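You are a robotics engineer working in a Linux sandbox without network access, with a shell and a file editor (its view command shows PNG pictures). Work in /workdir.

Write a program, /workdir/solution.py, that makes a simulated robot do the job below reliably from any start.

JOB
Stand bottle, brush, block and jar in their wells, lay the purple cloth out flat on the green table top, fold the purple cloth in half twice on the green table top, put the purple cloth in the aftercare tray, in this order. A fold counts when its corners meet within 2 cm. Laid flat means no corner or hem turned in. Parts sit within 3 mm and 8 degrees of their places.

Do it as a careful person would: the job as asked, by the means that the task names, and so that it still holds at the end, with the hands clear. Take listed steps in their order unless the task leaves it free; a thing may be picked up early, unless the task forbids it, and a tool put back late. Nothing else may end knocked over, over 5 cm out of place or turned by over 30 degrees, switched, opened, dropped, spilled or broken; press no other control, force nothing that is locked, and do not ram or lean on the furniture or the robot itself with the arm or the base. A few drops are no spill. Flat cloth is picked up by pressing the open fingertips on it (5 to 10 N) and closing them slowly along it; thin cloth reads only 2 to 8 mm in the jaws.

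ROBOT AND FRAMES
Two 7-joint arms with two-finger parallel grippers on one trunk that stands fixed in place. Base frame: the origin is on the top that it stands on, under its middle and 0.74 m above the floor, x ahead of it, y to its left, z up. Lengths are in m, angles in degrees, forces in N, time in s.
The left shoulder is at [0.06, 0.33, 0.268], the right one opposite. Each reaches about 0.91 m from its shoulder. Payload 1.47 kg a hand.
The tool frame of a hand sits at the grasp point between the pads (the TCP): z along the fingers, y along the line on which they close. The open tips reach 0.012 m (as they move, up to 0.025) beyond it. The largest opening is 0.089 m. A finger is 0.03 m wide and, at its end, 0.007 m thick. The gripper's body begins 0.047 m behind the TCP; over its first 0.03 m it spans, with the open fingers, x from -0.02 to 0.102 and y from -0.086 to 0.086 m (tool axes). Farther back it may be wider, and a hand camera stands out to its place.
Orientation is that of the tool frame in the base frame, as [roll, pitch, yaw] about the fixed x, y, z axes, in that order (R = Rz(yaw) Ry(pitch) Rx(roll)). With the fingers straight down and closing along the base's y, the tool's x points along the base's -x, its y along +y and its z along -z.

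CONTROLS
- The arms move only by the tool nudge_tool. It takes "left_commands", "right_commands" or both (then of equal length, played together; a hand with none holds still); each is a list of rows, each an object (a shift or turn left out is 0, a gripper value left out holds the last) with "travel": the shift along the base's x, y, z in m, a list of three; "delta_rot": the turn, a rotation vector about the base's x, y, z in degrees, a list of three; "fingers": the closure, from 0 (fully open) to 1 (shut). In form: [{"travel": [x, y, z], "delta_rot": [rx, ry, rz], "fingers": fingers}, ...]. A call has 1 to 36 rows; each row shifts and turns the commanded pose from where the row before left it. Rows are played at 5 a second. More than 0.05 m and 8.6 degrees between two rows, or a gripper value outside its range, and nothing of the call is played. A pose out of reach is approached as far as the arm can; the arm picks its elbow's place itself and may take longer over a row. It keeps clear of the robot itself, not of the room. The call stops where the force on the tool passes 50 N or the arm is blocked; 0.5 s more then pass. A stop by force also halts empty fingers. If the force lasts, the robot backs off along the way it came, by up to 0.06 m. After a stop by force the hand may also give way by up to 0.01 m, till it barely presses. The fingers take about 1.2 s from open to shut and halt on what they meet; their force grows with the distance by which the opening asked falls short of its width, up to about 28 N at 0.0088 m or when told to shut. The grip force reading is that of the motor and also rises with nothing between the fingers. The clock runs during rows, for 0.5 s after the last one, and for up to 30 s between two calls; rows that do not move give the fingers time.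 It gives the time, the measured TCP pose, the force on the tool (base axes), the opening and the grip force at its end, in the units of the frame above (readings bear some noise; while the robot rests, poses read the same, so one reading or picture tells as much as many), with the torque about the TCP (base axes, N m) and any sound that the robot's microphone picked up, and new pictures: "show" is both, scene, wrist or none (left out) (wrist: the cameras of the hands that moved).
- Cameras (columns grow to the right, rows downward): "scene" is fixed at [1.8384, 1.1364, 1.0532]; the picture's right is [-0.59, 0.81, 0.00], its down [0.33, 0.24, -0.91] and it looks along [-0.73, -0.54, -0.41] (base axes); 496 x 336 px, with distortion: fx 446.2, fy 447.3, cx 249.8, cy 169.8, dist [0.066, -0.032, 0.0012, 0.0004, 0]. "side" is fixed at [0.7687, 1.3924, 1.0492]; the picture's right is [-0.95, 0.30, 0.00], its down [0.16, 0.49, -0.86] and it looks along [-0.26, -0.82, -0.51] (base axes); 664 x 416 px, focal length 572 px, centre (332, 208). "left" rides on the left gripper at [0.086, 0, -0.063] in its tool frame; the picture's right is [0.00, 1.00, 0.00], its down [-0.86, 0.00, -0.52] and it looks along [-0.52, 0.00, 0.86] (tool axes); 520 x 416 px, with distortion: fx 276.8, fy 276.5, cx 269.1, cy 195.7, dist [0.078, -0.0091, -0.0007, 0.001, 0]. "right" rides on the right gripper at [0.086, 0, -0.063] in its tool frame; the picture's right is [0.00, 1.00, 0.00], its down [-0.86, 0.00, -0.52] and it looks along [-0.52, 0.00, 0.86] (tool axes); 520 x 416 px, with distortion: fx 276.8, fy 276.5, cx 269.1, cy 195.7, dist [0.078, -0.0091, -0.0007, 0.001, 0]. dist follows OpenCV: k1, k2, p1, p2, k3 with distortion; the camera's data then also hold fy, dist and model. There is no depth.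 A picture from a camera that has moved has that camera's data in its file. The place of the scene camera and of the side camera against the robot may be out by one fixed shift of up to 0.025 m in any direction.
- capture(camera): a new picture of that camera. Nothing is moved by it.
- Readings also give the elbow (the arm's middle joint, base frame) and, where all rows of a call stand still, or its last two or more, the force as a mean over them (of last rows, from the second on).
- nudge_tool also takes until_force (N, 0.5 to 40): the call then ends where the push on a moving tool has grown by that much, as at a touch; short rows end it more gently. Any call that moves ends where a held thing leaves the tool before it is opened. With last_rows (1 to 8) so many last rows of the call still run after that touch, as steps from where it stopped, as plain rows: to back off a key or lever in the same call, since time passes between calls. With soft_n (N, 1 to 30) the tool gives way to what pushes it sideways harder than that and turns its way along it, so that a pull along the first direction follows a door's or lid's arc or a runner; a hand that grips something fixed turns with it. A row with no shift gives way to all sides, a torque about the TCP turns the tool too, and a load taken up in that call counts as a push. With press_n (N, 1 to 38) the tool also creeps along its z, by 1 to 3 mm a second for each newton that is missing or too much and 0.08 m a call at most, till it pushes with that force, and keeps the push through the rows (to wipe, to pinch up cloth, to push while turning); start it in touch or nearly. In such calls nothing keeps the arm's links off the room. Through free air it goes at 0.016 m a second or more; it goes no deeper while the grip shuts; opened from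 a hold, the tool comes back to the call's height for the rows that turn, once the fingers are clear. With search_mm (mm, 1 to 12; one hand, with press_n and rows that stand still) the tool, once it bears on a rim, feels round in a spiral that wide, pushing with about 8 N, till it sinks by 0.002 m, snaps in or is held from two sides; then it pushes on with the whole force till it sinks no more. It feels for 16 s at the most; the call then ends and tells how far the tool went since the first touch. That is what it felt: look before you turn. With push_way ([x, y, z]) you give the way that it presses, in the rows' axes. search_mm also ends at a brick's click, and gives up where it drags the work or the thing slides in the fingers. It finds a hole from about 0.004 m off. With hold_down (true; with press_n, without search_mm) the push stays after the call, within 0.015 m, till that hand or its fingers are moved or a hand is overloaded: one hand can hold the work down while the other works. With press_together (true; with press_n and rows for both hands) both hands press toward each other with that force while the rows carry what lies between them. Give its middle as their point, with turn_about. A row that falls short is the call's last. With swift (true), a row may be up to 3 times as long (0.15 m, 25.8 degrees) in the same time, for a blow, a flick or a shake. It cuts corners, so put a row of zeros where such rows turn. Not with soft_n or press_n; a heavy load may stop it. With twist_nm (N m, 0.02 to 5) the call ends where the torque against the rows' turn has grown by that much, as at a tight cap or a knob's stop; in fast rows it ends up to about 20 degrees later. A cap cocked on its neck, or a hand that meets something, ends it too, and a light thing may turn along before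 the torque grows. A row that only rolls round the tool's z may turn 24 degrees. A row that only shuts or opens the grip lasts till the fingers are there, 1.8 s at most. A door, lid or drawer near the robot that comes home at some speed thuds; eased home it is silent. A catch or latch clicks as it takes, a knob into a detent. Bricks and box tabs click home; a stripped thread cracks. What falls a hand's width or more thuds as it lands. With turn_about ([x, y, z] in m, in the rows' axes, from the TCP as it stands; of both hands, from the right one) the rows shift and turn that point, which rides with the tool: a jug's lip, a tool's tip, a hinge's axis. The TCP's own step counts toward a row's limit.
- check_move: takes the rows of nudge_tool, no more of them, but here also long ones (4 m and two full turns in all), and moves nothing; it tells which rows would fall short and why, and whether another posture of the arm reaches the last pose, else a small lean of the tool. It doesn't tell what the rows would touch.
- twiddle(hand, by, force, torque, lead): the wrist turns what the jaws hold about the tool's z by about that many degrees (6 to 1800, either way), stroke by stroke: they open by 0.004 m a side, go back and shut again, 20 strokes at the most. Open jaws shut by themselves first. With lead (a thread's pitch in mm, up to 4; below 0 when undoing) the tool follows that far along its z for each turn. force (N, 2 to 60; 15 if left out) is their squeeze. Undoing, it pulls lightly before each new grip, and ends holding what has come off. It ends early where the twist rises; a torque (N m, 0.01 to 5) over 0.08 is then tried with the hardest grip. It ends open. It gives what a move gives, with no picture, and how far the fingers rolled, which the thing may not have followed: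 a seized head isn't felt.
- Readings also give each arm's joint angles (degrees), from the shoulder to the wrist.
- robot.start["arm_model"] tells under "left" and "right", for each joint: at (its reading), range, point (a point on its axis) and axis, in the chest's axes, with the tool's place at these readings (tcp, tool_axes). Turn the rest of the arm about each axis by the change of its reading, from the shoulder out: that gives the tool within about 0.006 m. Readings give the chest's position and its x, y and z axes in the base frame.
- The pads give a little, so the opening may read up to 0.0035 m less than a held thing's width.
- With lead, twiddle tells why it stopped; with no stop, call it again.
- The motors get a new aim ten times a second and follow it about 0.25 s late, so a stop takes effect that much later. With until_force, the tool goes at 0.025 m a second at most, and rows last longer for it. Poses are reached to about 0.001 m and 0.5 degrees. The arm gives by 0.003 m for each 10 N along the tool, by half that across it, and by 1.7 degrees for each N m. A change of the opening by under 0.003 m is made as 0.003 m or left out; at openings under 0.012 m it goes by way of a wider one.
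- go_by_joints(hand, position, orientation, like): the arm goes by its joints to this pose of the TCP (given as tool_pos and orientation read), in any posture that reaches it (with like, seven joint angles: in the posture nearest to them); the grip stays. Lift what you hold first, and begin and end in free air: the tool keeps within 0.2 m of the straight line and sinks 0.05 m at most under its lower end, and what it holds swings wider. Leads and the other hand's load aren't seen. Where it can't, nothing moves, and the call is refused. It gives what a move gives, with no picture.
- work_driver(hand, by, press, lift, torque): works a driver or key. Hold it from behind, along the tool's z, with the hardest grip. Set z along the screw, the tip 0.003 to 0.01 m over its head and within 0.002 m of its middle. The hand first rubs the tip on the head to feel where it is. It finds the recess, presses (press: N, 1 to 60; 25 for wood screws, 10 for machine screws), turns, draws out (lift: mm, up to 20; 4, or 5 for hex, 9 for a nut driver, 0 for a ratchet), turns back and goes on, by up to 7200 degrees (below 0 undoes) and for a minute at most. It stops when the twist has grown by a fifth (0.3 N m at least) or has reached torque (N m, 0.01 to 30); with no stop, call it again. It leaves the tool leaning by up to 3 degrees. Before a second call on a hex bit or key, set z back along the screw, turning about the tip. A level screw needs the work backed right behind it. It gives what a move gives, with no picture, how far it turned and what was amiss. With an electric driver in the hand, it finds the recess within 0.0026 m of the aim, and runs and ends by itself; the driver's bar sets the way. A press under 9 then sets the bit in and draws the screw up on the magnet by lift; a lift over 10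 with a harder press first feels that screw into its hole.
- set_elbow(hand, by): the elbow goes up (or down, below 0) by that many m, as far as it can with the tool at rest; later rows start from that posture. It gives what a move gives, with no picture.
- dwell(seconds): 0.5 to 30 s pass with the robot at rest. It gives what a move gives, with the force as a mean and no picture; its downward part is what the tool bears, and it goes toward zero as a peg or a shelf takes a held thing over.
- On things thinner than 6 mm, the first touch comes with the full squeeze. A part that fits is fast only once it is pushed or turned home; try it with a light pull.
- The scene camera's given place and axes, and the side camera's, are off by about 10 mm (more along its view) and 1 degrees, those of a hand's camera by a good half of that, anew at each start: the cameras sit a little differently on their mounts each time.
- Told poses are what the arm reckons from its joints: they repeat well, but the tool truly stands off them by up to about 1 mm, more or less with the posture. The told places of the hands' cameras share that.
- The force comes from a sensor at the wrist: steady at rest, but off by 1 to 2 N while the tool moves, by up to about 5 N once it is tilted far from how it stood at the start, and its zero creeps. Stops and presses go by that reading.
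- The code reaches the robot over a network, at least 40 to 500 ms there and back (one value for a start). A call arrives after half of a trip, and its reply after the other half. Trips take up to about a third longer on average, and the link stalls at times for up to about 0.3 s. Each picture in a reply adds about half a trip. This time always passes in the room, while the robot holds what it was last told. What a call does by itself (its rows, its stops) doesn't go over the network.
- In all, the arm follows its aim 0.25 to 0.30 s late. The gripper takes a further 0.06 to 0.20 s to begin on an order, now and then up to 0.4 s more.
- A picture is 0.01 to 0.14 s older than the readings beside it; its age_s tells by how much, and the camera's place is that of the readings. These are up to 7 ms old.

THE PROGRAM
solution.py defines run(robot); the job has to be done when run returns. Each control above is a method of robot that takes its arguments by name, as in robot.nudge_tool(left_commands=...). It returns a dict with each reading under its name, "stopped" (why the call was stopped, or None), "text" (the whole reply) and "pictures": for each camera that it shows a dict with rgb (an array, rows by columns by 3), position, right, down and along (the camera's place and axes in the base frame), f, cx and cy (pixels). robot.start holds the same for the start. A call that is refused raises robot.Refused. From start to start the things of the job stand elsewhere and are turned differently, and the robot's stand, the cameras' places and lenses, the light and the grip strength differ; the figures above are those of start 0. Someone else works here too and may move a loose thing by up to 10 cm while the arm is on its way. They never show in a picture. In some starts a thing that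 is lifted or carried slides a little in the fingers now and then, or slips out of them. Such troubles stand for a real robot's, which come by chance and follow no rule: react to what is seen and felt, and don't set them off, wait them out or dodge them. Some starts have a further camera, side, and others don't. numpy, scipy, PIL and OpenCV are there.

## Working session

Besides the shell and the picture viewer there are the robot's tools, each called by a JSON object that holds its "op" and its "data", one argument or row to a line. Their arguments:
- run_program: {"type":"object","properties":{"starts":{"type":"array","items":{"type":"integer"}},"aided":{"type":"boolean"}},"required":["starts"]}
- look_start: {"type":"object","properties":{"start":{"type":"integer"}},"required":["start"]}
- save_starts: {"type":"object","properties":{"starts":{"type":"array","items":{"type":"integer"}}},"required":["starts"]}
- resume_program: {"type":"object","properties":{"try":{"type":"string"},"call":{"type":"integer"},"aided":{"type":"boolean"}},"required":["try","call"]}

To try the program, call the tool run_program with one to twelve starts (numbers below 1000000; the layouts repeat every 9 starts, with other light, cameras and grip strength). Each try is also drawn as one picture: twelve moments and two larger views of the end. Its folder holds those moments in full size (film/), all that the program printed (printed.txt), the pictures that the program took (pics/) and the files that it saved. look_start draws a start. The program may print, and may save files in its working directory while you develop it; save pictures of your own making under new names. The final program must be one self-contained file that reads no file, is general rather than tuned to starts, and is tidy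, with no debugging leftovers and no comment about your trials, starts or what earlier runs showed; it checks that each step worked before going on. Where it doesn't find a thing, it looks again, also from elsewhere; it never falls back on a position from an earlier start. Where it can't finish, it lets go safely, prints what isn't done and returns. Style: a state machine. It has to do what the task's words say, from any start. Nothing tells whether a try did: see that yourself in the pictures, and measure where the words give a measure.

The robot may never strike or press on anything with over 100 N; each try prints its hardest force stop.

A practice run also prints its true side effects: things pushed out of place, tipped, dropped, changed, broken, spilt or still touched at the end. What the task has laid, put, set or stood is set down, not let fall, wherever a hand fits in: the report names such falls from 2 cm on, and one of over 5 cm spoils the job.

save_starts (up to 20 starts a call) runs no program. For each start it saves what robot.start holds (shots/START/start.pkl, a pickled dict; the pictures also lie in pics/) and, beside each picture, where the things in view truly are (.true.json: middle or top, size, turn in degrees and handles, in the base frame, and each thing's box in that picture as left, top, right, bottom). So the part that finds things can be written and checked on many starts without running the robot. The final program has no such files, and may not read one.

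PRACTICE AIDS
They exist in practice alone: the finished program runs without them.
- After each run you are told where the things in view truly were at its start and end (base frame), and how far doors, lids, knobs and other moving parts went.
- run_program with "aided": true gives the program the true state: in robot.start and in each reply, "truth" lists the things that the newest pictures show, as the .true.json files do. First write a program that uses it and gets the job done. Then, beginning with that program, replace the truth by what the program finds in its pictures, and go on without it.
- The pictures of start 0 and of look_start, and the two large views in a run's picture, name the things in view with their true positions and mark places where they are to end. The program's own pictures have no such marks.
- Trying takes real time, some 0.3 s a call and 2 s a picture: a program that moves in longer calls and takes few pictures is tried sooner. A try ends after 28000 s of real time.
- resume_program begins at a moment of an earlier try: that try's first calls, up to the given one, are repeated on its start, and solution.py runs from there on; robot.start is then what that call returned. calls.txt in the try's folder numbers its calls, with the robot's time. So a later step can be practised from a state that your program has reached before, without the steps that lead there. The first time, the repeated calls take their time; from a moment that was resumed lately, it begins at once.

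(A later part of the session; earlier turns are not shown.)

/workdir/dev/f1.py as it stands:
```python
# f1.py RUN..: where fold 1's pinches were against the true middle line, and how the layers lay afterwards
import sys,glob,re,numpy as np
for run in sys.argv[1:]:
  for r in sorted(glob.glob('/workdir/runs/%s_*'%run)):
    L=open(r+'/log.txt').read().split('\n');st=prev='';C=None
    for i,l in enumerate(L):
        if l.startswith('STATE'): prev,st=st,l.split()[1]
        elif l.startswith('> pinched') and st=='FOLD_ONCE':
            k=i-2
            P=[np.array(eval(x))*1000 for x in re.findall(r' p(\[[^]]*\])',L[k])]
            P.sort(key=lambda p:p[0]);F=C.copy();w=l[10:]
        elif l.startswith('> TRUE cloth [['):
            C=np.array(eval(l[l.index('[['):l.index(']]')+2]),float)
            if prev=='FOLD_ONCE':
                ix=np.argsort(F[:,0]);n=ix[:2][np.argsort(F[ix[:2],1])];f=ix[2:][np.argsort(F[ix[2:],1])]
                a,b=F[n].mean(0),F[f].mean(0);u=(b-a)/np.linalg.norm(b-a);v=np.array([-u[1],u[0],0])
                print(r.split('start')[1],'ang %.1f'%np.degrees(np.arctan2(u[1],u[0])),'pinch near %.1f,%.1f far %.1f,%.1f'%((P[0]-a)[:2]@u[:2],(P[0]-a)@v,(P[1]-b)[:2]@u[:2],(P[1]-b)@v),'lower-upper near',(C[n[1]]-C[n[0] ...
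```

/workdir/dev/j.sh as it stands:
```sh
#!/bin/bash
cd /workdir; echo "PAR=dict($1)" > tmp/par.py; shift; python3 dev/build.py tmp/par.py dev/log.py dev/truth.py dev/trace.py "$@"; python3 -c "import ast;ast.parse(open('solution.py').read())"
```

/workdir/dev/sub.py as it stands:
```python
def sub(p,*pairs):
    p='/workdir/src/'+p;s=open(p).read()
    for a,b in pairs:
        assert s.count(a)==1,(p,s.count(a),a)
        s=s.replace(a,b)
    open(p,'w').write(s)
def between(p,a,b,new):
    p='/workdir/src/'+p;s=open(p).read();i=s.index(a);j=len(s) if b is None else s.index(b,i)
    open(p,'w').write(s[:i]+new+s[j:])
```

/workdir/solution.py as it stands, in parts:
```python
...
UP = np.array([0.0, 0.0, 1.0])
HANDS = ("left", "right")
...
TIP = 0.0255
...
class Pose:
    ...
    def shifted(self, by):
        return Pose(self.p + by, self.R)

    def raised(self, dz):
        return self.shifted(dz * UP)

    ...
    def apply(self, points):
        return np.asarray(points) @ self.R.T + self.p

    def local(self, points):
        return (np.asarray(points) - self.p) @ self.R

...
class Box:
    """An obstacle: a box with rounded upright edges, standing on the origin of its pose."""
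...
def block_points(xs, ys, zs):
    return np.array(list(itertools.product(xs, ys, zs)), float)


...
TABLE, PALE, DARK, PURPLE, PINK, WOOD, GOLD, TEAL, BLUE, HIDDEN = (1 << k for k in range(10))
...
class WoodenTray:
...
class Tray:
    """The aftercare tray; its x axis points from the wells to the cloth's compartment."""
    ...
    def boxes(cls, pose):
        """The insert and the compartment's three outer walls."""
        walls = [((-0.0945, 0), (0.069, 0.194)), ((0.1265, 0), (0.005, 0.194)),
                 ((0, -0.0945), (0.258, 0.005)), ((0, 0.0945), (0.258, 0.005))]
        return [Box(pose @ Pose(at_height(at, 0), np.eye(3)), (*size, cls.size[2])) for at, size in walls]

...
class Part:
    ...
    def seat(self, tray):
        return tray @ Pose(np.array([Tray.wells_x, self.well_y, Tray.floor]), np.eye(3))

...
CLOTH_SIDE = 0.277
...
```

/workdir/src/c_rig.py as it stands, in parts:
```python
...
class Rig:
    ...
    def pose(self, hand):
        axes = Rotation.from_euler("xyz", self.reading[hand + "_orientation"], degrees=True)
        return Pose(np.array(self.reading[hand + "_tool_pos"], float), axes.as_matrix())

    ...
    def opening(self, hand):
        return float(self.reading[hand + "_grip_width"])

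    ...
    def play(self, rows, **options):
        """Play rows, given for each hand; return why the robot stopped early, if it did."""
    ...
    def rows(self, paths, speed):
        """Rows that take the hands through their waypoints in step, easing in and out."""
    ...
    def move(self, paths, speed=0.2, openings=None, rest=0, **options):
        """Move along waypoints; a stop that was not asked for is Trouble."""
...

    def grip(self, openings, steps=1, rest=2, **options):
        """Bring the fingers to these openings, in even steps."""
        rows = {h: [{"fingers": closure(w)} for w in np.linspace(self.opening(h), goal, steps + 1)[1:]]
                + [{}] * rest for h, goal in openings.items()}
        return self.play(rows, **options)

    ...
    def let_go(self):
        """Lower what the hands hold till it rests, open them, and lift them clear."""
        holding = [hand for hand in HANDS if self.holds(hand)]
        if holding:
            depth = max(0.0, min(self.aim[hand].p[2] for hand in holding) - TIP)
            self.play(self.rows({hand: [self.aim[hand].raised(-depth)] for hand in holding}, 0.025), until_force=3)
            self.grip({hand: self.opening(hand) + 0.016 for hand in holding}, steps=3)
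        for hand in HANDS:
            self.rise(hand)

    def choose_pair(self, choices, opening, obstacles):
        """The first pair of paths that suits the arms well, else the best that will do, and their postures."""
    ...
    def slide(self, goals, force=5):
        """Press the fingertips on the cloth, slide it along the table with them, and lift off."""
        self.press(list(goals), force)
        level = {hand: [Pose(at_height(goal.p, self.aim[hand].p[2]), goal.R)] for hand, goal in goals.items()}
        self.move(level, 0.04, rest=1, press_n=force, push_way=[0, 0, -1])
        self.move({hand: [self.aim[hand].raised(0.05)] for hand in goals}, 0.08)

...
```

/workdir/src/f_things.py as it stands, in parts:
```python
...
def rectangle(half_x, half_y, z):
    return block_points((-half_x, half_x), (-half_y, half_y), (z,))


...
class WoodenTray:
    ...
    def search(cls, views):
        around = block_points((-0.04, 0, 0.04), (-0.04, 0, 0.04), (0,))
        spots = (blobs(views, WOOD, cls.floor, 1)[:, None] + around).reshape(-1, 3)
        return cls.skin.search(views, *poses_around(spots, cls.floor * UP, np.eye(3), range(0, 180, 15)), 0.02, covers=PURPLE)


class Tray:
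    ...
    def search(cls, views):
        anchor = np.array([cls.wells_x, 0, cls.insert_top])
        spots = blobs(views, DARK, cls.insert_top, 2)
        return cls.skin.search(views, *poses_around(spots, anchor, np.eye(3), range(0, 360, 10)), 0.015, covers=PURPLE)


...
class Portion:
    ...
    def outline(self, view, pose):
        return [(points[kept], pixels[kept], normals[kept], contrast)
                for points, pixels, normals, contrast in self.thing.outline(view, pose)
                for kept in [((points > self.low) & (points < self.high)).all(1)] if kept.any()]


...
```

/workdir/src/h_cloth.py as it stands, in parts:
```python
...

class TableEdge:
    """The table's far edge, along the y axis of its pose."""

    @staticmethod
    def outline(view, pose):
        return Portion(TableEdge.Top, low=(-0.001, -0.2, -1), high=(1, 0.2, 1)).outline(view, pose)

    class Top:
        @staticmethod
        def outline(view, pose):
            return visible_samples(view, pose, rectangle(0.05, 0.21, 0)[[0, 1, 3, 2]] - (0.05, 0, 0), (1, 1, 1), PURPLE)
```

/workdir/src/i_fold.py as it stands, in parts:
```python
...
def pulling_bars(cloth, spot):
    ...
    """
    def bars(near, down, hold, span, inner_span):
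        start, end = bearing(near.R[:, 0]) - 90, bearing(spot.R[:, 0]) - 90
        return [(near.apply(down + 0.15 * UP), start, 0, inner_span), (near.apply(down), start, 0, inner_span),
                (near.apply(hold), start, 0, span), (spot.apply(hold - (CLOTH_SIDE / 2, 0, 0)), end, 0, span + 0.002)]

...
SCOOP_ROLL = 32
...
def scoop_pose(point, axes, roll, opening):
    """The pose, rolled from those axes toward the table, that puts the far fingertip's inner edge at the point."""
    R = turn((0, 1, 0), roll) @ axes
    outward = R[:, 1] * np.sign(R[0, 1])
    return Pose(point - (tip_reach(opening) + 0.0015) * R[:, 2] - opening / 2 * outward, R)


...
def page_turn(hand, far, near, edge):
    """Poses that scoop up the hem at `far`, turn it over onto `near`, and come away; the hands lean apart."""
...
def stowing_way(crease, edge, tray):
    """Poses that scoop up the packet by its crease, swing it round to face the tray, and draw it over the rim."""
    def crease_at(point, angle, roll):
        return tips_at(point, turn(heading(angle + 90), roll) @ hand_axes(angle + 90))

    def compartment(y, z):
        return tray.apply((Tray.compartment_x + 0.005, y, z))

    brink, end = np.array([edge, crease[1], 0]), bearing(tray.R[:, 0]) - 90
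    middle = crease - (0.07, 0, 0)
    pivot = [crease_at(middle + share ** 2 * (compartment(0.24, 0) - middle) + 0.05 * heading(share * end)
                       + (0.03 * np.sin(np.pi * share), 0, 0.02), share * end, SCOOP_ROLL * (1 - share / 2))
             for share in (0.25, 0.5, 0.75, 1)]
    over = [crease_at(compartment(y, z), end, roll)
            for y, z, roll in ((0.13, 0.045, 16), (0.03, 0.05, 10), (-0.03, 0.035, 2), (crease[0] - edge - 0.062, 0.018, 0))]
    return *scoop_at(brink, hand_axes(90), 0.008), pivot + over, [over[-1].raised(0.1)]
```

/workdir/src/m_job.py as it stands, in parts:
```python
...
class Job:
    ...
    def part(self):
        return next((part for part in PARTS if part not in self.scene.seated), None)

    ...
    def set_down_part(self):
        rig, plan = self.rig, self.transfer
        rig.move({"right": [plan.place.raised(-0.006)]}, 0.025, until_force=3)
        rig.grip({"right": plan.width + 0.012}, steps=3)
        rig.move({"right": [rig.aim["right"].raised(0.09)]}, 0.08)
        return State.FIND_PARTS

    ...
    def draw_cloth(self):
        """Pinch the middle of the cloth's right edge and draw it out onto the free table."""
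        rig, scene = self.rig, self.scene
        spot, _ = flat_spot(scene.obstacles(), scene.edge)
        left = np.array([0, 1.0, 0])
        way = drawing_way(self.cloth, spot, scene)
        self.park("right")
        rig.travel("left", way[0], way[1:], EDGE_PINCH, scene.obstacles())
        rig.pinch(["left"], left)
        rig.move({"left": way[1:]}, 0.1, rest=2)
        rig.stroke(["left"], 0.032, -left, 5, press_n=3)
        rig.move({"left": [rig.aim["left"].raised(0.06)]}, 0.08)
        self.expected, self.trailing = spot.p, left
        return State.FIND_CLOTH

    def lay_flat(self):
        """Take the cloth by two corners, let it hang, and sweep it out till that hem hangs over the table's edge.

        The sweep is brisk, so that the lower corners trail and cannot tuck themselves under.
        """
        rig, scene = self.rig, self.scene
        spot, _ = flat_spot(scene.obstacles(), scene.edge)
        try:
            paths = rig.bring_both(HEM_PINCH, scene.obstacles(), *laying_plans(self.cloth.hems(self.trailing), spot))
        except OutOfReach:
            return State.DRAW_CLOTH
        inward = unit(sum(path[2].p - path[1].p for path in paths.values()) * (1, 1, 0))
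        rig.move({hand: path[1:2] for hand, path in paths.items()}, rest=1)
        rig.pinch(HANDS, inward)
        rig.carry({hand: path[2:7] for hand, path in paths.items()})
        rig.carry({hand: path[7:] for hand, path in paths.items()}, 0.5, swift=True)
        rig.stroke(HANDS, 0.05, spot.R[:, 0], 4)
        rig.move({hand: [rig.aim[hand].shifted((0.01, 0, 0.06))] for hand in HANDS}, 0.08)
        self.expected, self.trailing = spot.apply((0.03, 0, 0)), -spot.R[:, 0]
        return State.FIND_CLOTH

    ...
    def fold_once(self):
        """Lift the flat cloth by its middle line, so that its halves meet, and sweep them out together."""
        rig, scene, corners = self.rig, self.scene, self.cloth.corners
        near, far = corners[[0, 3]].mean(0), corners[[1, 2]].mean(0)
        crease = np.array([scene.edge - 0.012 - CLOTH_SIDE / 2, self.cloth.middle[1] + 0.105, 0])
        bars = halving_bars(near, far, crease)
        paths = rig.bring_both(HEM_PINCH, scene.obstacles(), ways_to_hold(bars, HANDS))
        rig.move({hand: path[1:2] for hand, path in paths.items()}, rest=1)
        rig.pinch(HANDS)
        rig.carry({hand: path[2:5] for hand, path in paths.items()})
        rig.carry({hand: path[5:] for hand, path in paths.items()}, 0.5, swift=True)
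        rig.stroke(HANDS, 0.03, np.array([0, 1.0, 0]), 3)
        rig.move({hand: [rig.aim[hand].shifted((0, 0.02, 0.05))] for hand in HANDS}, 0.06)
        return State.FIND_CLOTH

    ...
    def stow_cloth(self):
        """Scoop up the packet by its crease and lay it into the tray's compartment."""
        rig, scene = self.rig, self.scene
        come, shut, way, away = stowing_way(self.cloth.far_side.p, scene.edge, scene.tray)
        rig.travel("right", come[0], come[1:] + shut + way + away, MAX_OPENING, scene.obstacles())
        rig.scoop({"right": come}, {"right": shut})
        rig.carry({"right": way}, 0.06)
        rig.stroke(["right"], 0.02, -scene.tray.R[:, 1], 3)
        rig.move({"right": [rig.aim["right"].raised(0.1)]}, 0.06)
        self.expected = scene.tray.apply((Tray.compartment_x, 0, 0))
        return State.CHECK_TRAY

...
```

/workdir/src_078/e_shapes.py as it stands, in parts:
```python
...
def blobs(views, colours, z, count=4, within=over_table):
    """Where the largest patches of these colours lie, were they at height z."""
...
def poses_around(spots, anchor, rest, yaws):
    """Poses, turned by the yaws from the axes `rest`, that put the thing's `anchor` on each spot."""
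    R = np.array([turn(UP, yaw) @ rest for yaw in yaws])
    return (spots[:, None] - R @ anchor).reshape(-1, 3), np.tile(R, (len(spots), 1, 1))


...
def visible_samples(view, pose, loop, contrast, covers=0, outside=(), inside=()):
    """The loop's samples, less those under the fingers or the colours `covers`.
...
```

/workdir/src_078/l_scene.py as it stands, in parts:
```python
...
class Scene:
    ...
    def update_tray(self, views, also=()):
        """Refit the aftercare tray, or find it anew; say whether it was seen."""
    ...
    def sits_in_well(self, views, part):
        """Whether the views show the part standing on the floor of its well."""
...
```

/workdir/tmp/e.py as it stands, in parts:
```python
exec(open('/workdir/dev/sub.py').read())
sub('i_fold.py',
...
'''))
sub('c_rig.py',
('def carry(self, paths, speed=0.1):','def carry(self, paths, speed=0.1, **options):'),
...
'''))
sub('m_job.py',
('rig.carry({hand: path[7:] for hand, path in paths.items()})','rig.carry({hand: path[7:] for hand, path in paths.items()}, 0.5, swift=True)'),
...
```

```bash
cd /workdir && grep -h "left the" runs/090*/log.txt | cut -c1-250 | head -3; python3 - <<'E'
exec(open('dev/sub.py').read())
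between('h_cloth.py','class TableEdge',None,'''class TableEdge:
    """The middle of the table's far edge, which runs along the y axis of its pose."""

    @staticmethod
    def outline(view, pose):
        strip = rectangle(0.05, 0.21, 0)[[0, 1, 3, 2]] - (0.05, 0, 0)
        return samples_within(visible_samples(view, pose, strip, (1, 1, 1), PURPLE), (-0.001, -0.2, -1), (1, 0.2, 1))
''')
sub('f_things.py',('''        return [(points[kept], pixels[kept], normals[kept], contrast)
                for points, pixels, normals, contrast in self.thing.outline(view, pose)
                for kept in [((points > self.low) & (points < self.high)).all(1)] if kept.any()]
''','''        return samples_within(self.thing.outline(view, pose), self.low, self.high)
'''),('''        return cls.skin.search(views, *poses_around(spots, cls.floor * UP, np.eye(3), range(0, 180, 15)), 0.02, covers=PURPLE)
''','''        poses = poses_around(spots, cls.floor * UP, np.eye(3), range(0, 180, 15))
        return cls.skin.search(views, *poses, 0.02, covers=PURPLE)
'''),('''        spots = blobs(views, DARK, cls.insert_top, 2)
        return cls.skin.search(views, *poses_around(spots, anchor, np.eye(3), range(0, 360, 10)), 0.015, covers=PURPLE)
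''','''        poses = poses_around(blobs(views, DARK, cls.insert_top, 2), anchor, np.eye(3), range(0, 360, 10))
        return cls.skin.search(views, *poses, 0.015, covers=PURPLE)
'''))
open('src/e_shapes.py','a').write('''
def samples_within(samples, low, high):
    """Those of the samples that lie inside a box in their thing's own frame."""
    return [(points[kept], pixels[kept], normals[kept], contrast) for points, pixels, normals, contrast in samples
            for kept in [((points > low) & (points < high)).all(1)] if kept.any()]
''')
sub('c_rig.py',('''    def grip(self, openings''','''    def withdraw(self, shifts, speed=0.08):
        """Take hands that have let go away; they may be stopped once, for having lost touch."""
        paths = {hand: [self.aim[hand].shifted(shift)] for hand, shift in shifts.items()}
        if self.play(self.rows(paths, speed)):
            self.move(paths, speed)

    def grip(self, openings'''),
('self.move({hand: [self.aim[hand].raised(0.05)] for hand in goals}, 0.08)','self.withdraw(dict.fromkeys(goals, 0.05 * UP))'),
('''            self.grip({hand: self.opening(hand) + 0.016 for hand in holding}, steps=3)
''','''            self.grip({hand: self.opening(hand) + 0.016 for hand in holding}, steps=3)
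        low = [hand for hand in HANDS if self.aim[hand].p[2] < TIP + 0.01]
        if low:
            self.withdraw(dict.fromkeys(low, 0.015 * UP))
'''))
sub('m_job.py',('rig.move({"left": [rig.aim["left"].raised(0.06)]}, 0.08)','rig.withdraw({"left": 0.06 * UP})'),
('rig.move({hand: [rig.aim[hand].shifted((0.01, 0, 0.06))] for hand in HANDS}, 0.08)','rig.withdraw(dict.fromkeys(HANDS, (0.01, 0, 0.06)))'),
('rig.move({hand: [rig.aim[hand].shifted((0, 0.02, 0.05))] for hand in HANDS}, 0.06)','rig.withdraw(dict.fromkeys(HANDS, (0, 0.02, 0.05)), 0.06)'),
('rig.move({"right": [rig.aim["right"].raised(0.1)]}, 0.06)','rig.withdraw({"right": 0.1 * UP}, 0.06)'),
('rig.move({"right": [rig.aim["right"].raised(0.09)]}, 0.08)','rig.withdraw({"right": 0.09 * UP})'))
open('dev/build.py','w').write('''import sys,glob,re
s='\\n\\n\\n'.join(open(f).read().strip('\\n') for f in sorted(glob.glob('/workdir/src/*.py')))
if len(sys.argv)==1: s=re.sub(r"^ *print\\('.*\\n",'',s+'\\n',flags=re.M)
for f in sys.argv[1:]: s+='\\n\\n'+open(f).read()
open('/workdir/solution.py','w').write(s.rstrip()+'\\n')
''')
E
python3 dev/build.py; awk 'length>120{print FILENAME":"FNR": "$0}' src/*.py | grep -v "print('"; grep -n "print(" solution.py; wc solution.py
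```

```text
  #38 72s nudge  r p[0.2567, -0.1749, 0.1039] F[0.0, -0.5, 0.3] w0.0101 q[55, -5, 4, 148, 156, -37, 100] STOP stopped in row 5 (right hand): the held thing left the tool 
> CARRY_PART: stopped in row 5 (right hand): the held thing left the tool; the commanded pose is now the measured one
  #96 206s nudge  r p[0.318, -0.2182, 0.0962] F[0.4, 0.3, 0.4] w0.0175 q[-83, -37, 86, 140, -132, -54, 45] STOP stopped in row 5 (right hand): the held thing left the tool 
src/i_fold.py:118:         return bars(near, np.array([0.035, 0, 0.004]), np.array([0.007, 0, 0.004]), CLOTH_SIDE - 0.024, CLOTH_SIDE - 0.085)
src/i_fold.py:161:     way = [(0.03, 0.17), (0.03, 0.02), (0.03, -0.031), (0.007, -0.031), (0.003, -0.004), (-0.001, 0.007), (-0.005, 0.009)]
src/i_fold.py:173:     arc = [scoop_pose(held + share * (laid - held) + z * UP, axes, SCOOP_ROLL - (SCOOP_ROLL + 5) * min(1, 1.4 * share), 0.003)
src/i_fold.py:174:            for share, z in ((0.15, 0.035), (0.35, 0.072), (0.55, 0.083), (0.79, 0.074), (0.9, 0.045), (0.968, 0.018), (1, 0))]
src/i_fold.py:193:             for y, z, roll in ((0.13, 0.045, 16), (0.03, 0.05, 10), (-0.03, 0.035, 2), (crease[0] - edge - 0.062, 0.018, 0))]
src/l_scene.py:16:         boxes = (Tray.boxes(self.tray) if self.tray else []) + ([Box(self.board, WoodenTray.size)] if self.board else [])
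src/l_scene.py:75:             return lambda p: (np.abs(self.tray.local(p)[:, :2] - ((low + high) / 2, 0)) < ((high - low) / 2, half)).all(1)
src/m_job.py:217:         if not (scene.update_tray(views, [part.seat(scene.tray).apply(part.corners)]) and scene.sits_in_well(views, part)):
src/m_job.py:381:         moves = {hand: page_turn(hand, near + length + (0, 0.014 * side, 0), near + (0, 0.009 * side - 0.002, 0), scene.edge)
1951:            print(f"{state.name}: {trouble}")
1975:        print("Not done: " + ", ".join(undone) + "." if undone else "The job is done.")
  2326  13837 117177 solution.py
```

```bash
cd /workdir && python3 - <<'E'
exec(open('dev/sub.py').read())
sub('i_fold.py',('''        return bars(near, np.array([0.035, 0, 0.004]), np.array([0.007, 0, 0.004]), CLOTH_SIDE - 0.024, CLOTH_SIDE - 0.085)
''','''        down, hold = block_points((0.035, 0.007), (0,), (0.004,))
        return bars(near, down, hold, CLOTH_SIDE - 0.085, CLOTH_SIDE - 0.024)
'''),('def bars(near, down, hold, span, inner_span):','def bars(near, down, hold, inner_span, span):'),
('''    way = [(0.03, 0.17), (0.03, 0.02), (0.03, -0.031), (0.007, -0.031), (0.003, -0.004), (-0.001, 0.007), (-0.005, 0.009)]
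''','''    way = [(0.03, 0.17), (0.03, 0.02), (0.03, -0.031), (0.007, -0.031),
           (0.003, -0.004), (-0.001, 0.007), (-0.005, 0.009)]
'''),('''    arc = [scoop_pose(held + share * (laid - held) + z * UP, axes, SCOOP_ROLL - (SCOOP_ROLL + 5) * min(1, 1.4 * share), 0.003)
           for share, z in ((0.15, 0.035), (0.35, 0.072), (0.55, 0.083), (0.79, 0.074), (0.9, 0.045), (0.968, 0.018), (1, 0))]
''','''    bow = ((0.15, 0.035), (0.35, 0.072), (0.55, 0.083), (0.79, 0.074), (0.9, 0.045), (0.968, 0.018), (1, 0))
    arc = [scoop_pose(held + share * (laid - held) + z * UP, axes,
                      SCOOP_ROLL - (SCOOP_ROLL + 5) * min(1, 1.4 * share), 0.003) for share, z in bow]
'''),('''    over = [crease_at(compartment(y, z), end, roll)
            for y, z, roll in ((0.13, 0.045, 16), (0.03, 0.05, 10), (-0.03, 0.035, 2), (crease[0] - edge - 0.062, 0.018, 0))]
''','''    bow = ((0.13, 0.045, 16), (0.03, 0.05, 10), (-0.03, 0.035, 2), (crease[0] - edge - 0.062, 0.018, 0))
    over = [crease_at(compartment(y, z), end, roll) for y, z, roll in bow]
'''))
sub('l_scene.py',('''        boxes = (Tray.boxes(self.tray) if self.tray else []) + ([Box(self.board, WoodenTray.size)] if self.board else [])
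''','''        boxes = Tray.boxes(self.tray) if self.tray else []
        boxes += [Box(self.board, WoodenTray.size)] if self.board else []
'''),('''            return lambda p: (np.abs(self.tray.local(p)[:, :2] - ((low + high) / 2, 0)) < ((high - low) / 2, half)).all(1)
''','''            middle, reach = ((low + high) / 2, 0), ((high - low) / 2, half)
            return lambda p: (np.abs(self.tray.local(p)[:, :2] - middle) < reach).all(1)
'''))
sub('m_job.py',('''        if not (scene.update_tray(views, [part.seat(scene.tray).apply(part.corners)]) and scene.sits_in_well(views, part)):
''','''        body = part.seat(scene.tray).apply(part.corners)
        if not (scene.update_tray(views, [body]) and scene.sits_in_well(views, part)):
'''),('''        moves = {hand: page_turn(hand, near + length + (0, 0.014 * side, 0), near + (0, 0.009 * side - 0.002, 0), scene.edge)
''','''        moves = {hand: page_turn(hand, near + length + (0, 0.014 * side, 0), near + (0, 0.009 * side - 0.002, 0),
                                 scene.edge)
'''))
E
python3 dev/build.py; awk 'length>120' solution.py; cp solution.py tmp/final_a.py; dev/j.sh ""; cat dev/sum.py
```

```text
# sum.py RUN : one line a start: states (short), troubles, final corner spread
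import sys,glob,re
S=dict(SURVEY='S',FIND_PARTS='f',REACH_PART='r',GRIP_PART='g',CARRY_PART='',SEAT_PART='s',CHECK_PART='',PUT_BACK_PART='B',SET_DOWN_PART='d',FIND_CLOTH='.',MAKE_ROOM='M',DRAW_CLOTH='D',LAY_FLAT='L',PULL_BACK='P',FOLD_ONCE='1',FOLD_TWICE='2',STOW_CLOTH='T',CHECK_TRAY='c',SHIFT_CLOTH='h',LET_GO='',SHAKE_OUT='K',FINISH='!')
for r in sorted(glob.glob('/workdir/runs/%s_*'%sys.argv[1])):
    L=open(r+'/log.txt').read().split('\n');o='';tr=[];last=''
    for l in L:
        if l.startswith('STATE'):
            s=l.split()[1]
            if s in('FOLD_TWICE','STOW_CLOTH','FINISH') and last:
                C=eval(last[last.index('[['):last.index(']]')+2]);d=eval(last.split('dist ')[1].split(' {')[0])
                o+='(%d)'%(max(d[2],d[3]) if s=='FOLD_TWICE' and d[2]<100 else max(d) if s!='FOLD_TWICE' else max(d[0],d[5]));last=''
            o+=S.get(s,'<'+s+'>')
        elif l.startswith('> TRUE cloth [['): last=l
        elif re.match(r'> [A-Z_]+:',l) or 'Error' in l: tr.append(l[2:100]);o+='X'
    print(r.split('/')[-1],'L%d'%(int(r.split('start')[1])%9),o)
    for t in dict.fromkeys(tr): print('     ',tr.count(t),'x',t)
```

{"op": "run_program", "data": {
  "starts": [102,103,104,106,108,109,110,111,112,113,115,116],
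  "aided": true
}}

```text
start 102: the program ran to its end; ended at 501 s after 207 calls; force stops 0; side effects: none; picture: runs/099_start102/film.png
truly, at the start (base frame, m): aftercare tray middle [0.369, -0.384, 0.014], turned 89.0 degrees; chain wash bottle middle [0.346, -0.155, 0.04], turned 124.0 degrees; chain brush middle [0.2, -0.131, 0.038], turned 78.0 degrees; buffing block middle [0.333, -0.235, 0.03], turned 71.0 degrees; polish jar middle [0.481, -0.157, 0.021], turned 67.0 degrees; purple cloth middle [0.341, 0.231, 0.015], its own corners [[0.459, 0.183, 0.006], [0.465, 0.319, 0.023], [0.198, 0.301, 0.006], [0.205, 0.143, 0.007]], 60% lying open; green table top top [0.185, -0.072, 0.0], turned -90.0 degrees; aftercare tray top [0.401, -0.384, 0.004], turned -91.0 degrees; wooden tray middle [0.303, 0.222, 0.009], turned 91.0 degrees
truly, at the end (base frame, m): aftercare tray middle [0.37, -0.384, 0.014], turned 89.0 degrees; chain wash bottle middle [0.277, -0.45, 0.044], turned 124.0 degrees; chain brush middle [0.277, -0.408, 0.042], turned 32.0 degrees; buffing block middle [0.278, -0.37, 0.034], turned 90.0 degrees; polish jar middle [0.279, -0.321, 0.025], turned 68.0 degrees; purple cloth middle [0.408, -0.389, 0.008], its own corners [[0.339, -0.322, 0.007], [0.347, -0.318, 0.009], [0.344, -0.326, 0.01], [0.343, -0.323, 0.005]], 27% lying open; green table top top [0.185, -0.072, 0.0], turned -90.0 degrees; aftercare tray top [0.402, -0.384, 0.004], turned -91.0 degrees; wooden tray middle [0.303, 0.222, 0.009], turned 91.0 degrees; battery pack middle [0.27, 0.468, 0.025], turned 90.0 degrees; red lead middle [0.385, 0.538, 0.003]; yellow lead middle [0.465, 0.538, 0.003]; lens stand middle [0.269, 0.57, 0.055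], turned 90.0 degrees

start 103: the program ran to its end; ended at 488 s after 209 calls; force stops 0; side effects: none; picture: runs/099_start103/film.png
truly, at the start (base frame, m): aftercare tray middle [0.339, -0.39, 0.014], turned 84.0 degrees; chain wash bottle middle [0.207, -0.148, 0.04], turned 53.0 degrees; chain brush middle [0.245, -0.201, 0.038], turned 113.0 degrees; buffing block middle [0.321, -0.172, 0.03], turned 81.0 degrees; polish jar middle [0.432, -0.148, 0.021], turned 116.0 degrees; purple cloth middle [0.341, 0.232, 0.013], its own corners [[0.452, 0.19, 0.009], [0.468, 0.327, 0.003], [0.196, 0.3, 0.001], [0.204, 0.144, 0.007]], 61% lying open; green table top top [0.185, -0.072, 0.0], turned -90.0 degrees; aftercare tray top [0.371, -0.393, 0.004], turned -96.0 degrees; wooden tray middle [0.271, 0.138, 0.009], turned 94.0 degrees
truly, at the end (base frame, m): aftercare tray middle [0.336, -0.402, 0.014], turned 82.0 degrees; chain wash bottle middle [0.236, -0.456, 0.044], turned 49.0 degrees; chain brush middle [0.241, -0.414, 0.042], turned 68.0 degrees; buffing block middle [0.247, -0.377, 0.034], turned 83.0 degrees; polish jar middle [0.254, -0.328, 0.025], turned 114.0 degrees; purple cloth middle [0.38, -0.398, 0.008], its own corners [[0.319, -0.321, 0.008], [0.324, -0.322, 0.009], [0.319, -0.333, 0.01], [0.323, -0.327, 0.005]], 27% lying open; green table top top [0.185, -0.072, 0.0], turned -90.0 degrees; aftercare tray top [0.368, -0.406, 0.004], turned -98.0 degrees; wooden tray middle [0.271, 0.138, 0.009], turned 94.0 degrees; battery pack middle [0.27, 0.468, 0.025], turned 90.0 degrees; red lead middle [0.385, 0.538, 0.003]; yellow lead middle [0.465, 0.538, 0.003]; lens stand middle [0.269, 0.57, 0.055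], turned 90.0 degrees

start 104: the program ran to its end; ended at 644 s after 297 calls; force stops 0; side effects: none; picture: runs/099_start104/film.png
truly, at the start (base frame, m): aftercare tray middle [0.379, -0.384, 0.014], turned 90.0 degrees; chain wash bottle middle [0.257, -0.12, 0.04], turned 106.0 degrees; chain brush middle [0.313, -0.132, 0.038], turned 110.0 degrees; buffing block middle [0.405, -0.221, 0.03], turned 89.0 degrees; polish jar middle [0.464, -0.135, 0.021], turned 109.0 degrees; purple cloth middle [0.341, 0.23, 0.014], its own corners [[0.463, 0.172, 0.006], [0.462, 0.318, 0.006], [0.196, 0.299, 0.008], [0.204, 0.143, 0.007]], 60% lying open; green table top top [0.185, -0.072, 0.0], turned -90.0 degrees; aftercare tray top [0.411, -0.384, 0.004], turned -90.0 degrees; wooden tray middle [0.338, 0.216, 0.009], turned 93.0 degrees
truly, at the end (base frame, m): aftercare tray middle [0.381, -0.387, 0.014], turned 89.0 degrees; chain wash bottle middle [0.288, -0.453, 0.044], turned 106.0 degrees; chain brush middle [0.288, -0.411, 0.042], turned 110.0 degrees; buffing block middle [0.289, -0.374, 0.034], turned 89.0 degrees; polish jar middle [0.29, -0.324, 0.025], turned 109.0 degrees; purple cloth middle [0.328, -0.092, 0.009], its own corners [[0.243, -0.081, 0.004], [0.479, -0.15, 0.002], [0.263, -0.044, 0.006], [0.349, -0.027, 0.01]], 35% lying open; green table top top [0.185, -0.072, 0.0], turned -90.0 degrees; aftercare tray top [0.413, -0.388, 0.004], turned -91.0 degrees; wooden tray middle [0.338, 0.216, 0.009], turned 93.0 degrees

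start 106: the program ran to its end; ended at 550 s after 231 calls; force stops 0; side effects: none; picture: runs/099_start106/film.png
truly, at the start (base frame, m): aftercare tray middle [0.372, -0.402, 0.014], turned 93.0 degrees; chain wash bottle middle [0.273, -0.257, 0.04], turned 66.0 degrees; chain brush middle [0.23, -0.166, 0.038], turned 57.0 degrees; buffing block middle [0.356, -0.131, 0.03], turned 54.0 degrees; polish jar middle [0.493, -0.118, 0.021], turned 116.0 degrees; purple cloth middle [0.341, 0.233, 0.011], its own corners [[0.443, 0.186, 0.003], [0.467, 0.328, 0.003], [0.196, 0.299, 0.001], [0.204, 0.145, 0.007]], 61% lying open; green table top top [0.185, -0.072, 0.0], turned -90.0 degrees; aftercare tray top [0.404, -0.4, 0.004], turned -87.0 degrees; wooden tray middle [0.262, 0.129, 0.009], turned 84.0 degrees
truly, at the end (base frame, m): aftercare tray middle [0.371, -0.404, 0.014], turned 93.0 degrees; chain wash bottle middle [0.282, -0.476, 0.044], turned 66.0 degrees; chain brush middle [0.28, -0.434, 0.042], turned 12.0 degrees; buffing block middle [0.278, -0.397, 0.034], turned 92.0 degrees; polish jar middle [0.276, -0.347, 0.025], turned 116.0 degrees; purple cloth middle [0.411, -0.397, 0.008], its own corners [[0.342, -0.331, 0.008], [0.345, -0.328, 0.009], [0.344, -0.337, 0.011], [0.347, -0.334, 0.005]], 27% lying open; green table top top [0.185, -0.072, 0.0], turned -90.0 degrees; aftercare tray top [0.403, -0.402, 0.004], turned -87.0 degrees; wooden tray middle [0.262, 0.129, 0.009], turned 84.0 degrees; battery pack middle [0.27, 0.468, 0.025], turned 90.0 degrees; red lead middle [0.385, 0.538, 0.003]; yellow lead middle [0.465, 0.538, 0.003]; lens stand middle [0.269, 0.57, 0.055], turned 90.0 degrees

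start 108: the program ran to its end; ended at 467 s after 213 calls; force stops 0; side effects: none; picture: runs/099_start108/film.png
truly, at the start (base frame, m): aftercare tray middle [0.339, -0.394, 0.014], turned 86.0 degrees; chain wash bottle middle [0.187, -0.213, 0.04], turned 103.0 degrees; chain brush middle [0.267, -0.153, 0.038], turned 98.0 degrees; buffing block middle [0.357, -0.254, 0.03], turned 100.0 degrees; polish jar middle [0.466, -0.193, 0.021], turned 91.0 degrees; purple cloth middle [0.341, 0.232, 0.013], its own corners [[0.457, 0.168, 0.001], [0.467, 0.328, 0.003], [0.196, 0.3, 0.001], [0.206, 0.143, 0.007]], 62% lying open; green table top top [0.185, -0.072, 0.0], turned -90.0 degrees; aftercare tray top [0.371, -0.396, 0.004], turned -94.0 degrees; wooden tray middle [0.228, 0.145, 0.009], turned 85.0 degrees
truly, at the end (base frame, m): aftercare tray middle [0.336, -0.394, 0.014], turned 84.0 degrees; chain wash bottle middle [0.238, -0.452, 0.044], turned 101.0 degrees; chain brush middle [0.242, -0.41, 0.042], turned 76.0 degrees; buffing block middle [0.245, -0.373, 0.034], turned 83.0 degrees; polish jar middle [0.25, -0.324, 0.025], turned 91.0 degrees; purple cloth middle [0.372, -0.4, 0.008], its own corners [[0.308, -0.327, 0.007], [0.318, -0.323, 0.009], [0.316, -0.331, 0.01], [0.31, -0.331, 0.005]], 28% lying open; green table top top [0.185, -0.072, 0.0], turned -90.0 degrees; aftercare tray top [0.368, -0.398, 0.004], turned -96.0 degrees; wooden tray middle [0.228, 0.145, 0.009], turned 85.0 degrees; battery pack middle [0.27, 0.468, 0.025], turned 90.0 degrees; red lead middle [0.385, 0.538, 0.003]; yellow lead middle [0.465, 0.538, 0.003]; lens stand middle [0.269, 0.57, 0.055], turned 90.0 degrees

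start 109: the program ran to its end; ended at 489 s after 220 calls; force stops 0; side effects: none; picture: runs/099_start109/film.png
truly, at the start (base frame, m): aftercare tray middle [0.288, -0.376, 0.014], turned 89.0 degrees; chain wash bottle middle [0.164, -0.109, 0.04], turned 126.0 degrees; chain brush middle [0.238, -0.128, 0.038], turned 94.0 degrees; buffing block middle [0.415, -0.167, 0.03], turned 61.0 degrees; polish jar middle [0.486, -0.286, 0.021], turned 66.0 degrees; purple cloth middle [0.341, 0.232, 0.012], its own corners [[0.458, 0.135, 0.026], [0.464, 0.327, 0.003], [0.195, 0.302, 0.001], [0.205, 0.142, 0.007]], 63% lying open; green table top top [0.185, -0.072, 0.0], turned -90.0 degrees; aftercare tray top [0.32, -0.376, 0.004], turned -91.0 degrees; wooden tray middle [0.299, 0.153, 0.009], turned 81.0 degrees
truly, at the end (base frame, m): aftercare tray middle [0.291, -0.376, 0.014], turned 89.0 degrees; chain wash bottle middle [0.198, -0.442, 0.044], turned 125.0 degrees; chain brush middle [0.198, -0.4, 0.042], turned 73.0 degrees; buffing block middle [0.199, -0.363, 0.034], turned 89.0 degrees; polish jar middle [0.2, -0.314, 0.025], turned 67.0 degrees; purple cloth middle [0.327, -0.38, 0.008], its own corners [[0.258, -0.311, 0.008], [0.266, -0.308, 0.01], [0.263, -0.317, 0.01], [0.261, -0.315, 0.005]], 27% lying open; green table top top [0.185, -0.072, 0.0], turned -90.0 degrees; aftercare tray top [0.323, -0.377, 0.004], turned -91.0 degrees; wooden tray middle [0.299, 0.153, 0.009], turned 81.0 degrees; battery pack middle [0.27, 0.468, 0.025], turned 90.0 degrees; red lead middle [0.385, 0.538, 0.003]; yellow lead middle [0.465, 0.538, 0.003]; lens stand middle [0.269, 0.57, 0.055], turned 90.0 degrees

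start 110: the program ran to its end; ended at 267 s after 120 calls; force stops 0; side effects: none; picture: runs/099_start110/film.png
truly, at the start (base frame, m): aftercare tray middle [0.357, -0.382, 0.014], turned 88.0 degrees; chain wash bottle middle [0.359, -0.16, 0.04], turned 76.0 degrees; chain brush middle [0.26, -0.176, 0.038], turned 77.0 degrees; buffing block middle [0.353, -0.112, 0.03], turned 113.0 degrees; polish jar middle [0.442, -0.112, 0.021], turned 86.0 degrees; purple cloth middle [0.341, 0.232, 0.013], its own corners [[0.453, 0.169, 0.001], [0.467, 0.329, 0.003], [0.196, 0.301, 0.001], [0.205, 0.143, 0.007]], 61% lying open; green table top top [0.185, -0.072, 0.0], turned -90.0 degrees; aftercare tray top [0.389, -0.383, 0.004], turned -92.0 degrees; wooden tray middle [0.245, 0.145, 0.009], turned 82.0 degrees
truly, at the end (base frame, m): aftercare tray middle [0.357, -0.383, 0.014], turned 88.0 degrees; chain wash bottle middle [0.262, -0.447, 0.044], turned 77.0 degrees; chain brush middle [0.264, -0.406, 0.042], turned 31.0 degrees; buffing block middle [0.354, -0.112, 0.03], turned 113.0 degrees; polish jar middle [0.442, -0.112, 0.021], turned 86.0 degrees; purple cloth middle [0.341, 0.232, 0.013], its own corners [[0.453, 0.169, 0.001], [0.467, 0.329, 0.003], [0.196, 0.301, 0.001], [0.205, 0.143, 0.007]], 61% lying open; green table top top [0.185, -0.072, 0.0], turned -90.0 degrees; aftercare tray top [0.389, -0.384, 0.004], turned -92.0 degrees; wooden tray middle [0.245, 0.145, 0.009], turned 82.0 degrees; battery pack middle [0.27, 0.468, 0.025], turned 90.0 degrees; red lead middle [0.385, 0.538, 0.003]

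start 111: the program ran to its end; ended at 478 s after 214 calls; force stops 0; side effects: none; picture: runs/099_start111/film.png
truly, at the start (base frame, m): aftercare tray middle [0.369, -0.384, 0.014], turned 89.0 degrees; chain wash bottle middle [0.346, -0.156, 0.04], turned 124.0 degrees; chain brush middle [0.2, -0.131, 0.038], turned 78.0 degrees; buffing block middle [0.333, -0.235, 0.03], turned 71.0 degrees; polish jar middle [0.481, -0.157, 0.021], turned 67.0 degrees; purple cloth middle [0.341, 0.231, 0.015], its own corners [[0.459, 0.182, 0.006], [0.465, 0.319, 0.023], [0.198, 0.301, 0.006], [0.205, 0.143, 0.007]], 60% lying open; green table top top [0.185, -0.073, 0.0], turned -90.0 degrees; aftercare tray top [0.401, -0.384, 0.004], turned -91.0 degrees; wooden tray middle [0.303, 0.222, 0.009], turned 91.0 degrees
truly, at the end (base frame, m): aftercare tray middle [0.369, -0.384, 0.014], turned 89.0 degrees; chain wash bottle middle [0.275, -0.45, 0.044], turned 124.0 degrees; chain brush middle [0.276, -0.408, 0.042], turned 33.0 degrees; buffing block middle [0.276, -0.371, 0.034], turned 89.0 degrees; polish jar middle [0.278, -0.321, 0.025], turned 67.0 degrees; purple cloth middle [0.409, -0.386, 0.008], its own corners [[0.344, -0.317, 0.007], [0.343, -0.317, 0.008], [0.341, -0.323, 0.01], [0.348, -0.319, 0.005]], 27% lying open; green table top top [0.185, -0.073, 0.0], turned -90.0 degrees; aftercare tray top [0.401, -0.385, 0.004], turned -91.0 degrees; wooden tray middle [0.303, 0.222, 0.009], turned 91.0 degrees; battery pack middle [0.27, 0.468, 0.025], turned 90.0 degrees; red lead middle [0.385, 0.538, 0.003]; yellow lead middle [0.465, 0.538, 0.003]; lens stand middle [0.269, 0.57, 0.055], turned 90.0 degrees

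start 112: the program ran to its end; ended at 535 s after 230 calls; force stops 0; side effects: none; picture: runs/099_start112/film.png
truly, at the start (base frame, m): aftercare tray middle [0.339, -0.39, 0.014], turned 84.0 degrees; chain wash bottle middle [0.207, -0.148, 0.04], turned 53.0 degrees; chain brush middle [0.245, -0.201, 0.038], turned 113.0 degrees; buffing block middle [0.321, -0.172, 0.03], turned 81.0 degrees; polish jar middle [0.432, -0.148, 0.021], turned 116.0 degrees; purple cloth middle [0.341, 0.232, 0.013], its own corners [[0.452, 0.19, 0.009], [0.468, 0.327, 0.003], [0.196, 0.3, 0.001], [0.204, 0.144, 0.007]], 61% lying open; green table top top [0.185, -0.072, 0.0], turned -90.0 degrees; aftercare tray top [0.371, -0.393, 0.004], turned -96.0 degrees; wooden tray middle [0.271, 0.138, 0.009], turned 94.0 degrees
truly, at the end (base frame, m): aftercare tray middle [0.34, -0.389, 0.014], turned 84.0 degrees; chain wash bottle middle [0.241, -0.445, 0.044], turned 53.0 degrees; chain brush middle [0.245, -0.403, 0.042], turned 67.0 degrees; buffing block middle [0.25, -0.367, 0.034], turned 83.0 degrees; polish jar middle [0.255, -0.318, 0.025], turned 127.0 degrees; purple cloth middle [0.378, -0.391, 0.008], its own corners [[0.316, -0.314, 0.007], [0.316, -0.322, 0.009], [0.315, -0.33, 0.011], [0.319, -0.315, 0.005]], 27% lying open; green table top top [0.185, -0.072, 0.0], turned -90.0 degrees; aftercare tray top [0.371, -0.392, 0.004], turned -96.0 degrees; wooden tray middle [0.271, 0.138, 0.009], turned 94.0 degrees; battery pack middle [0.27, 0.468, 0.025], turned 90.0 degrees; red lead middle [0.385, 0.538, 0.003]; yellow lead middle [0.465, 0.538, 0.003]; lens stand middle [0.269, 0.57, 0.055], turned 90.0 degrees

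start 113: the program ran to its end; ended at 474 s after 207 calls; force stops 0; side effects: none; picture: runs/099_start113/film.png
truly, at the start (base frame, m): aftercare tray middle [0.379, -0.384, 0.014], turned 90.0 degrees; chain wash bottle middle [0.257, -0.12, 0.04], turned 106.0 degrees; chain brush middle [0.313, -0.132, 0.038], turned 110.0 degrees; buffing block middle [0.405, -0.221, 0.03], turned 89.0 degrees; polish jar middle [0.464, -0.135, 0.021], turned 109.0 degrees; purple cloth middle [0.341, 0.23, 0.014], its own corners [[0.463, 0.172, 0.006], [0.462, 0.318, 0.006], [0.196, 0.299, 0.008], [0.204, 0.143, 0.007]], 60% lying open; green table top top [0.185, -0.073, 0.0], turned -90.0 degrees; aftercare tray top [0.411, -0.384, 0.004], turned -90.0 degrees; wooden tray middle [0.338, 0.216, 0.009], turned 93.0 degrees
truly, at the end (base frame, m): aftercare tray middle [0.377, -0.384, 0.014], turned 88.0 degrees; chain wash bottle middle [0.283, -0.448, 0.044], turned 104.0 degrees; chain brush middle [0.284, -0.406, 0.042], turned 110.0 degrees; buffing block middle [0.285, -0.368, 0.034], turned 88.0 degrees; polish jar middle [0.287, -0.32, 0.025], turned 109.0 degrees; purple cloth middle [0.415, -0.38, 0.008], its own corners [[0.348, -0.31, 0.007], [0.355, -0.306, 0.008], [0.352, -0.315, 0.01], [0.351, -0.313, 0.005]], 27% lying open; green table top top [0.185, -0.073, 0.0], turned -90.0 degrees; aftercare tray top [0.409, -0.385, 0.004], turned -92.0 degrees; wooden tray middle [0.339, 0.216, 0.009], turned 93.0 degrees; battery pack middle [0.27, 0.468, 0.025], turned 90.0 degrees; red lead middle [0.385, 0.538, 0.003]; yellow lead middle [0.465, 0.538, 0.003]; lens stand middle [0.269, 0.57, 0.055], turned 90.0 degrees

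start 115: the program ran to its end; ended at 517 s after 215 calls; force stops 0; side effects: none; picture: runs/099_start115/film.png
truly, at the start (base frame, m): aftercare tray middle [0.372, -0.402, 0.014], turned 93.0 degrees; chain wash bottle middle [0.273, -0.257, 0.04], turned 66.0 degrees; chain brush middle [0.23, -0.166, 0.038], turned 57.0 degrees; buffing block middle [0.356, -0.131, 0.03], turned 54.0 degrees; polish jar middle [0.493, -0.118, 0.021], turned 116.0 degrees; purple cloth middle [0.341, 0.233, 0.011], its own corners [[0.443, 0.186, 0.003], [0.467, 0.327, 0.003], [0.196, 0.299, 0.001], [0.204, 0.145, 0.007]], 61% lying open; green table top top [0.185, -0.073, 0.0], turned -90.0 degrees; aftercare tray top [0.404, -0.4, 0.004], turned -87.0 degrees; wooden tray middle [0.262, 0.129, 0.009], turned 84.0 degrees
truly, at the end (base frame, m): aftercare tray middle [0.373, -0.403, 0.014], turned 92.0 degrees; chain wash bottle middle [0.283, -0.474, 0.044], turned 65.0 degrees; chain brush middle [0.281, -0.431, 0.042], turned 10.0 degrees; buffing block middle [0.28, -0.393, 0.034], turned 92.0 degrees; polish jar middle [0.278, -0.345, 0.025], turned 116.0 degrees; purple cloth middle [0.415, -0.409, 0.008], its own corners [[0.348, -0.341, 0.007], [0.352, -0.338, 0.009], [0.35, -0.347, 0.01], [0.351, -0.347, 0.005]], 26% lying open; green table top top [0.185, -0.073, 0.0], turned -90.0 degrees; aftercare tray top [0.404, -0.402, 0.004], turned -88.0 degrees; wooden tray middle [0.262, 0.129, 0.009], turned 84.0 degrees; battery pack middle [0.27, 0.468, 0.025], turned 90.0 degrees; red lead middle [0.385, 0.538, 0.003]; yellow lead middle [0.465, 0.538, 0.003]; lens stand middle [0.269, 0.57, 0.055], turned 90.0 degrees

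start 116: the program ran to its end; ended at 540 s after 227 calls; force stops 0; side effects: none; picture: runs/099_start116/film.png
truly, at the start (base frame, m): aftercare tray middle [0.301, -0.399, 0.014], turned 85.0 degrees; chain wash bottle middle [0.176, -0.23, 0.04], turned 62.0 degrees; chain brush middle [0.257, -0.221, 0.038], turned 96.0 degrees; buffing block middle [0.328, -0.251, 0.03], turned 90.0 degrees; polish jar middle [0.472, -0.19, 0.021], turned 129.0 degrees; purple cloth middle [0.341, 0.238, 0.01], its own corners [[0.447, 0.18, 0.001], [0.468, 0.328, 0.003], [0.196, 0.3, 0.001], [0.207, 0.143, 0.007]], 61% lying open; green table top top [0.185, -0.073, 0.0], turned -90.0 degrees; aftercare tray top [0.333, -0.401, 0.004], turned -95.0 degrees; wooden tray middle [0.272, 0.119, 0.009], turned 103.0 degrees
truly, at the end (base frame, m): aftercare tray middle [0.301, -0.398, 0.014], turned 85.0 degrees; chain wash bottle middle [0.203, -0.458, 0.044], turned 62.0 degrees; chain brush middle [0.207, -0.416, 0.042], turned 51.0 degrees; buffing block middle [0.21, -0.378, 0.034], turned 86.0 degrees; polish jar middle [0.213, -0.329, 0.025], turned 126.0 degrees; purple cloth middle [0.348, -0.399, 0.009], its own corners [[0.302, -0.31, 0.008], [0.291, -0.331, 0.008], [0.286, -0.334, 0.011], [0.305, -0.313, 0.005]], 27% lying open; green table top top [0.185, -0.073, 0.0], turned -90.0 degrees; aftercare tray top [0.333, -0.4, 0.004], turned -95.0 degrees; wooden tray middle [0.272, 0.142, 0.009], turned 97.0 degrees; battery pack middle [0.27, 0.468, 0.025], turned 90.0 degrees; red lead middle [0.385, 0.538, 0.003]; yellow lead middle [0.465, 0.538, 0.003]; lens stand middle [0.269, 0.57, 0.055], turned 90.0 degrees
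```

```bash
cd /workdir && python3 dev/sum.py 099
```

```text
099_start102 L3 Srgsrgsrgsrgsf.MD.L.P.1.h.(5)2.h.(9)Tc(9)!
099_start103 L4 Srgsrgsrgsrgsf.MD.L.P.1.h.(7)2.h.(10)Tc(12)!
099_start104 L5 Srgsrgsrgsrgsf.MD.L.P.1.L.P.LX.LX.LX.LX.LX(248)!
      5 x LAY_FLAT: the fingers have not caught the cloth
099_start106 L7 Sfrgsrgsrgsrgsf.MD.L.P.1.h.(8)2.h.h.(11)Tc(9)!
099_start108 L0 Srgsrgsrgsrgsf.MD.L.P.1.h.(3)2.h.(11)Tc(12)!
099_start109 L1 Srgsrgsrgsrgsf.MD.L.P.1.h.(6)2.h.(11)Tc(10)!
099_start110 L2 SfrgsrgsfXfXfXfXfX!
      5 x FIND_PARTS: the block is not to be seen
099_start111 L3 Srgsrgsrgsrgsf.MD.L.P.1.h.(6)2.h.(11)Tc(9)!
099_start112 L4 SrgsrgsrgsrgXfrgsf.MD.L.P.1.h.(4)2.h.(13)Tc(17)!
      1 x CARRY_PART: stopped in row 1 (right hand): the held thing left the tool; the commanded pose is now
099_start113 L5 Sfrgsrgsrgsrgsf.MD.L.P.1.h.(7)2.h.(9)Tc(10)!
099_start115 L7 Srgsrgsrgsrgsf.MD.L.P.1.h.(7)2.h.(15)Tc(10)!
099_start116 L8 Srgsrgsrgsrgsf.M.MD.L.P.1.h.(7)2.h.(7)Tc(29)!
```

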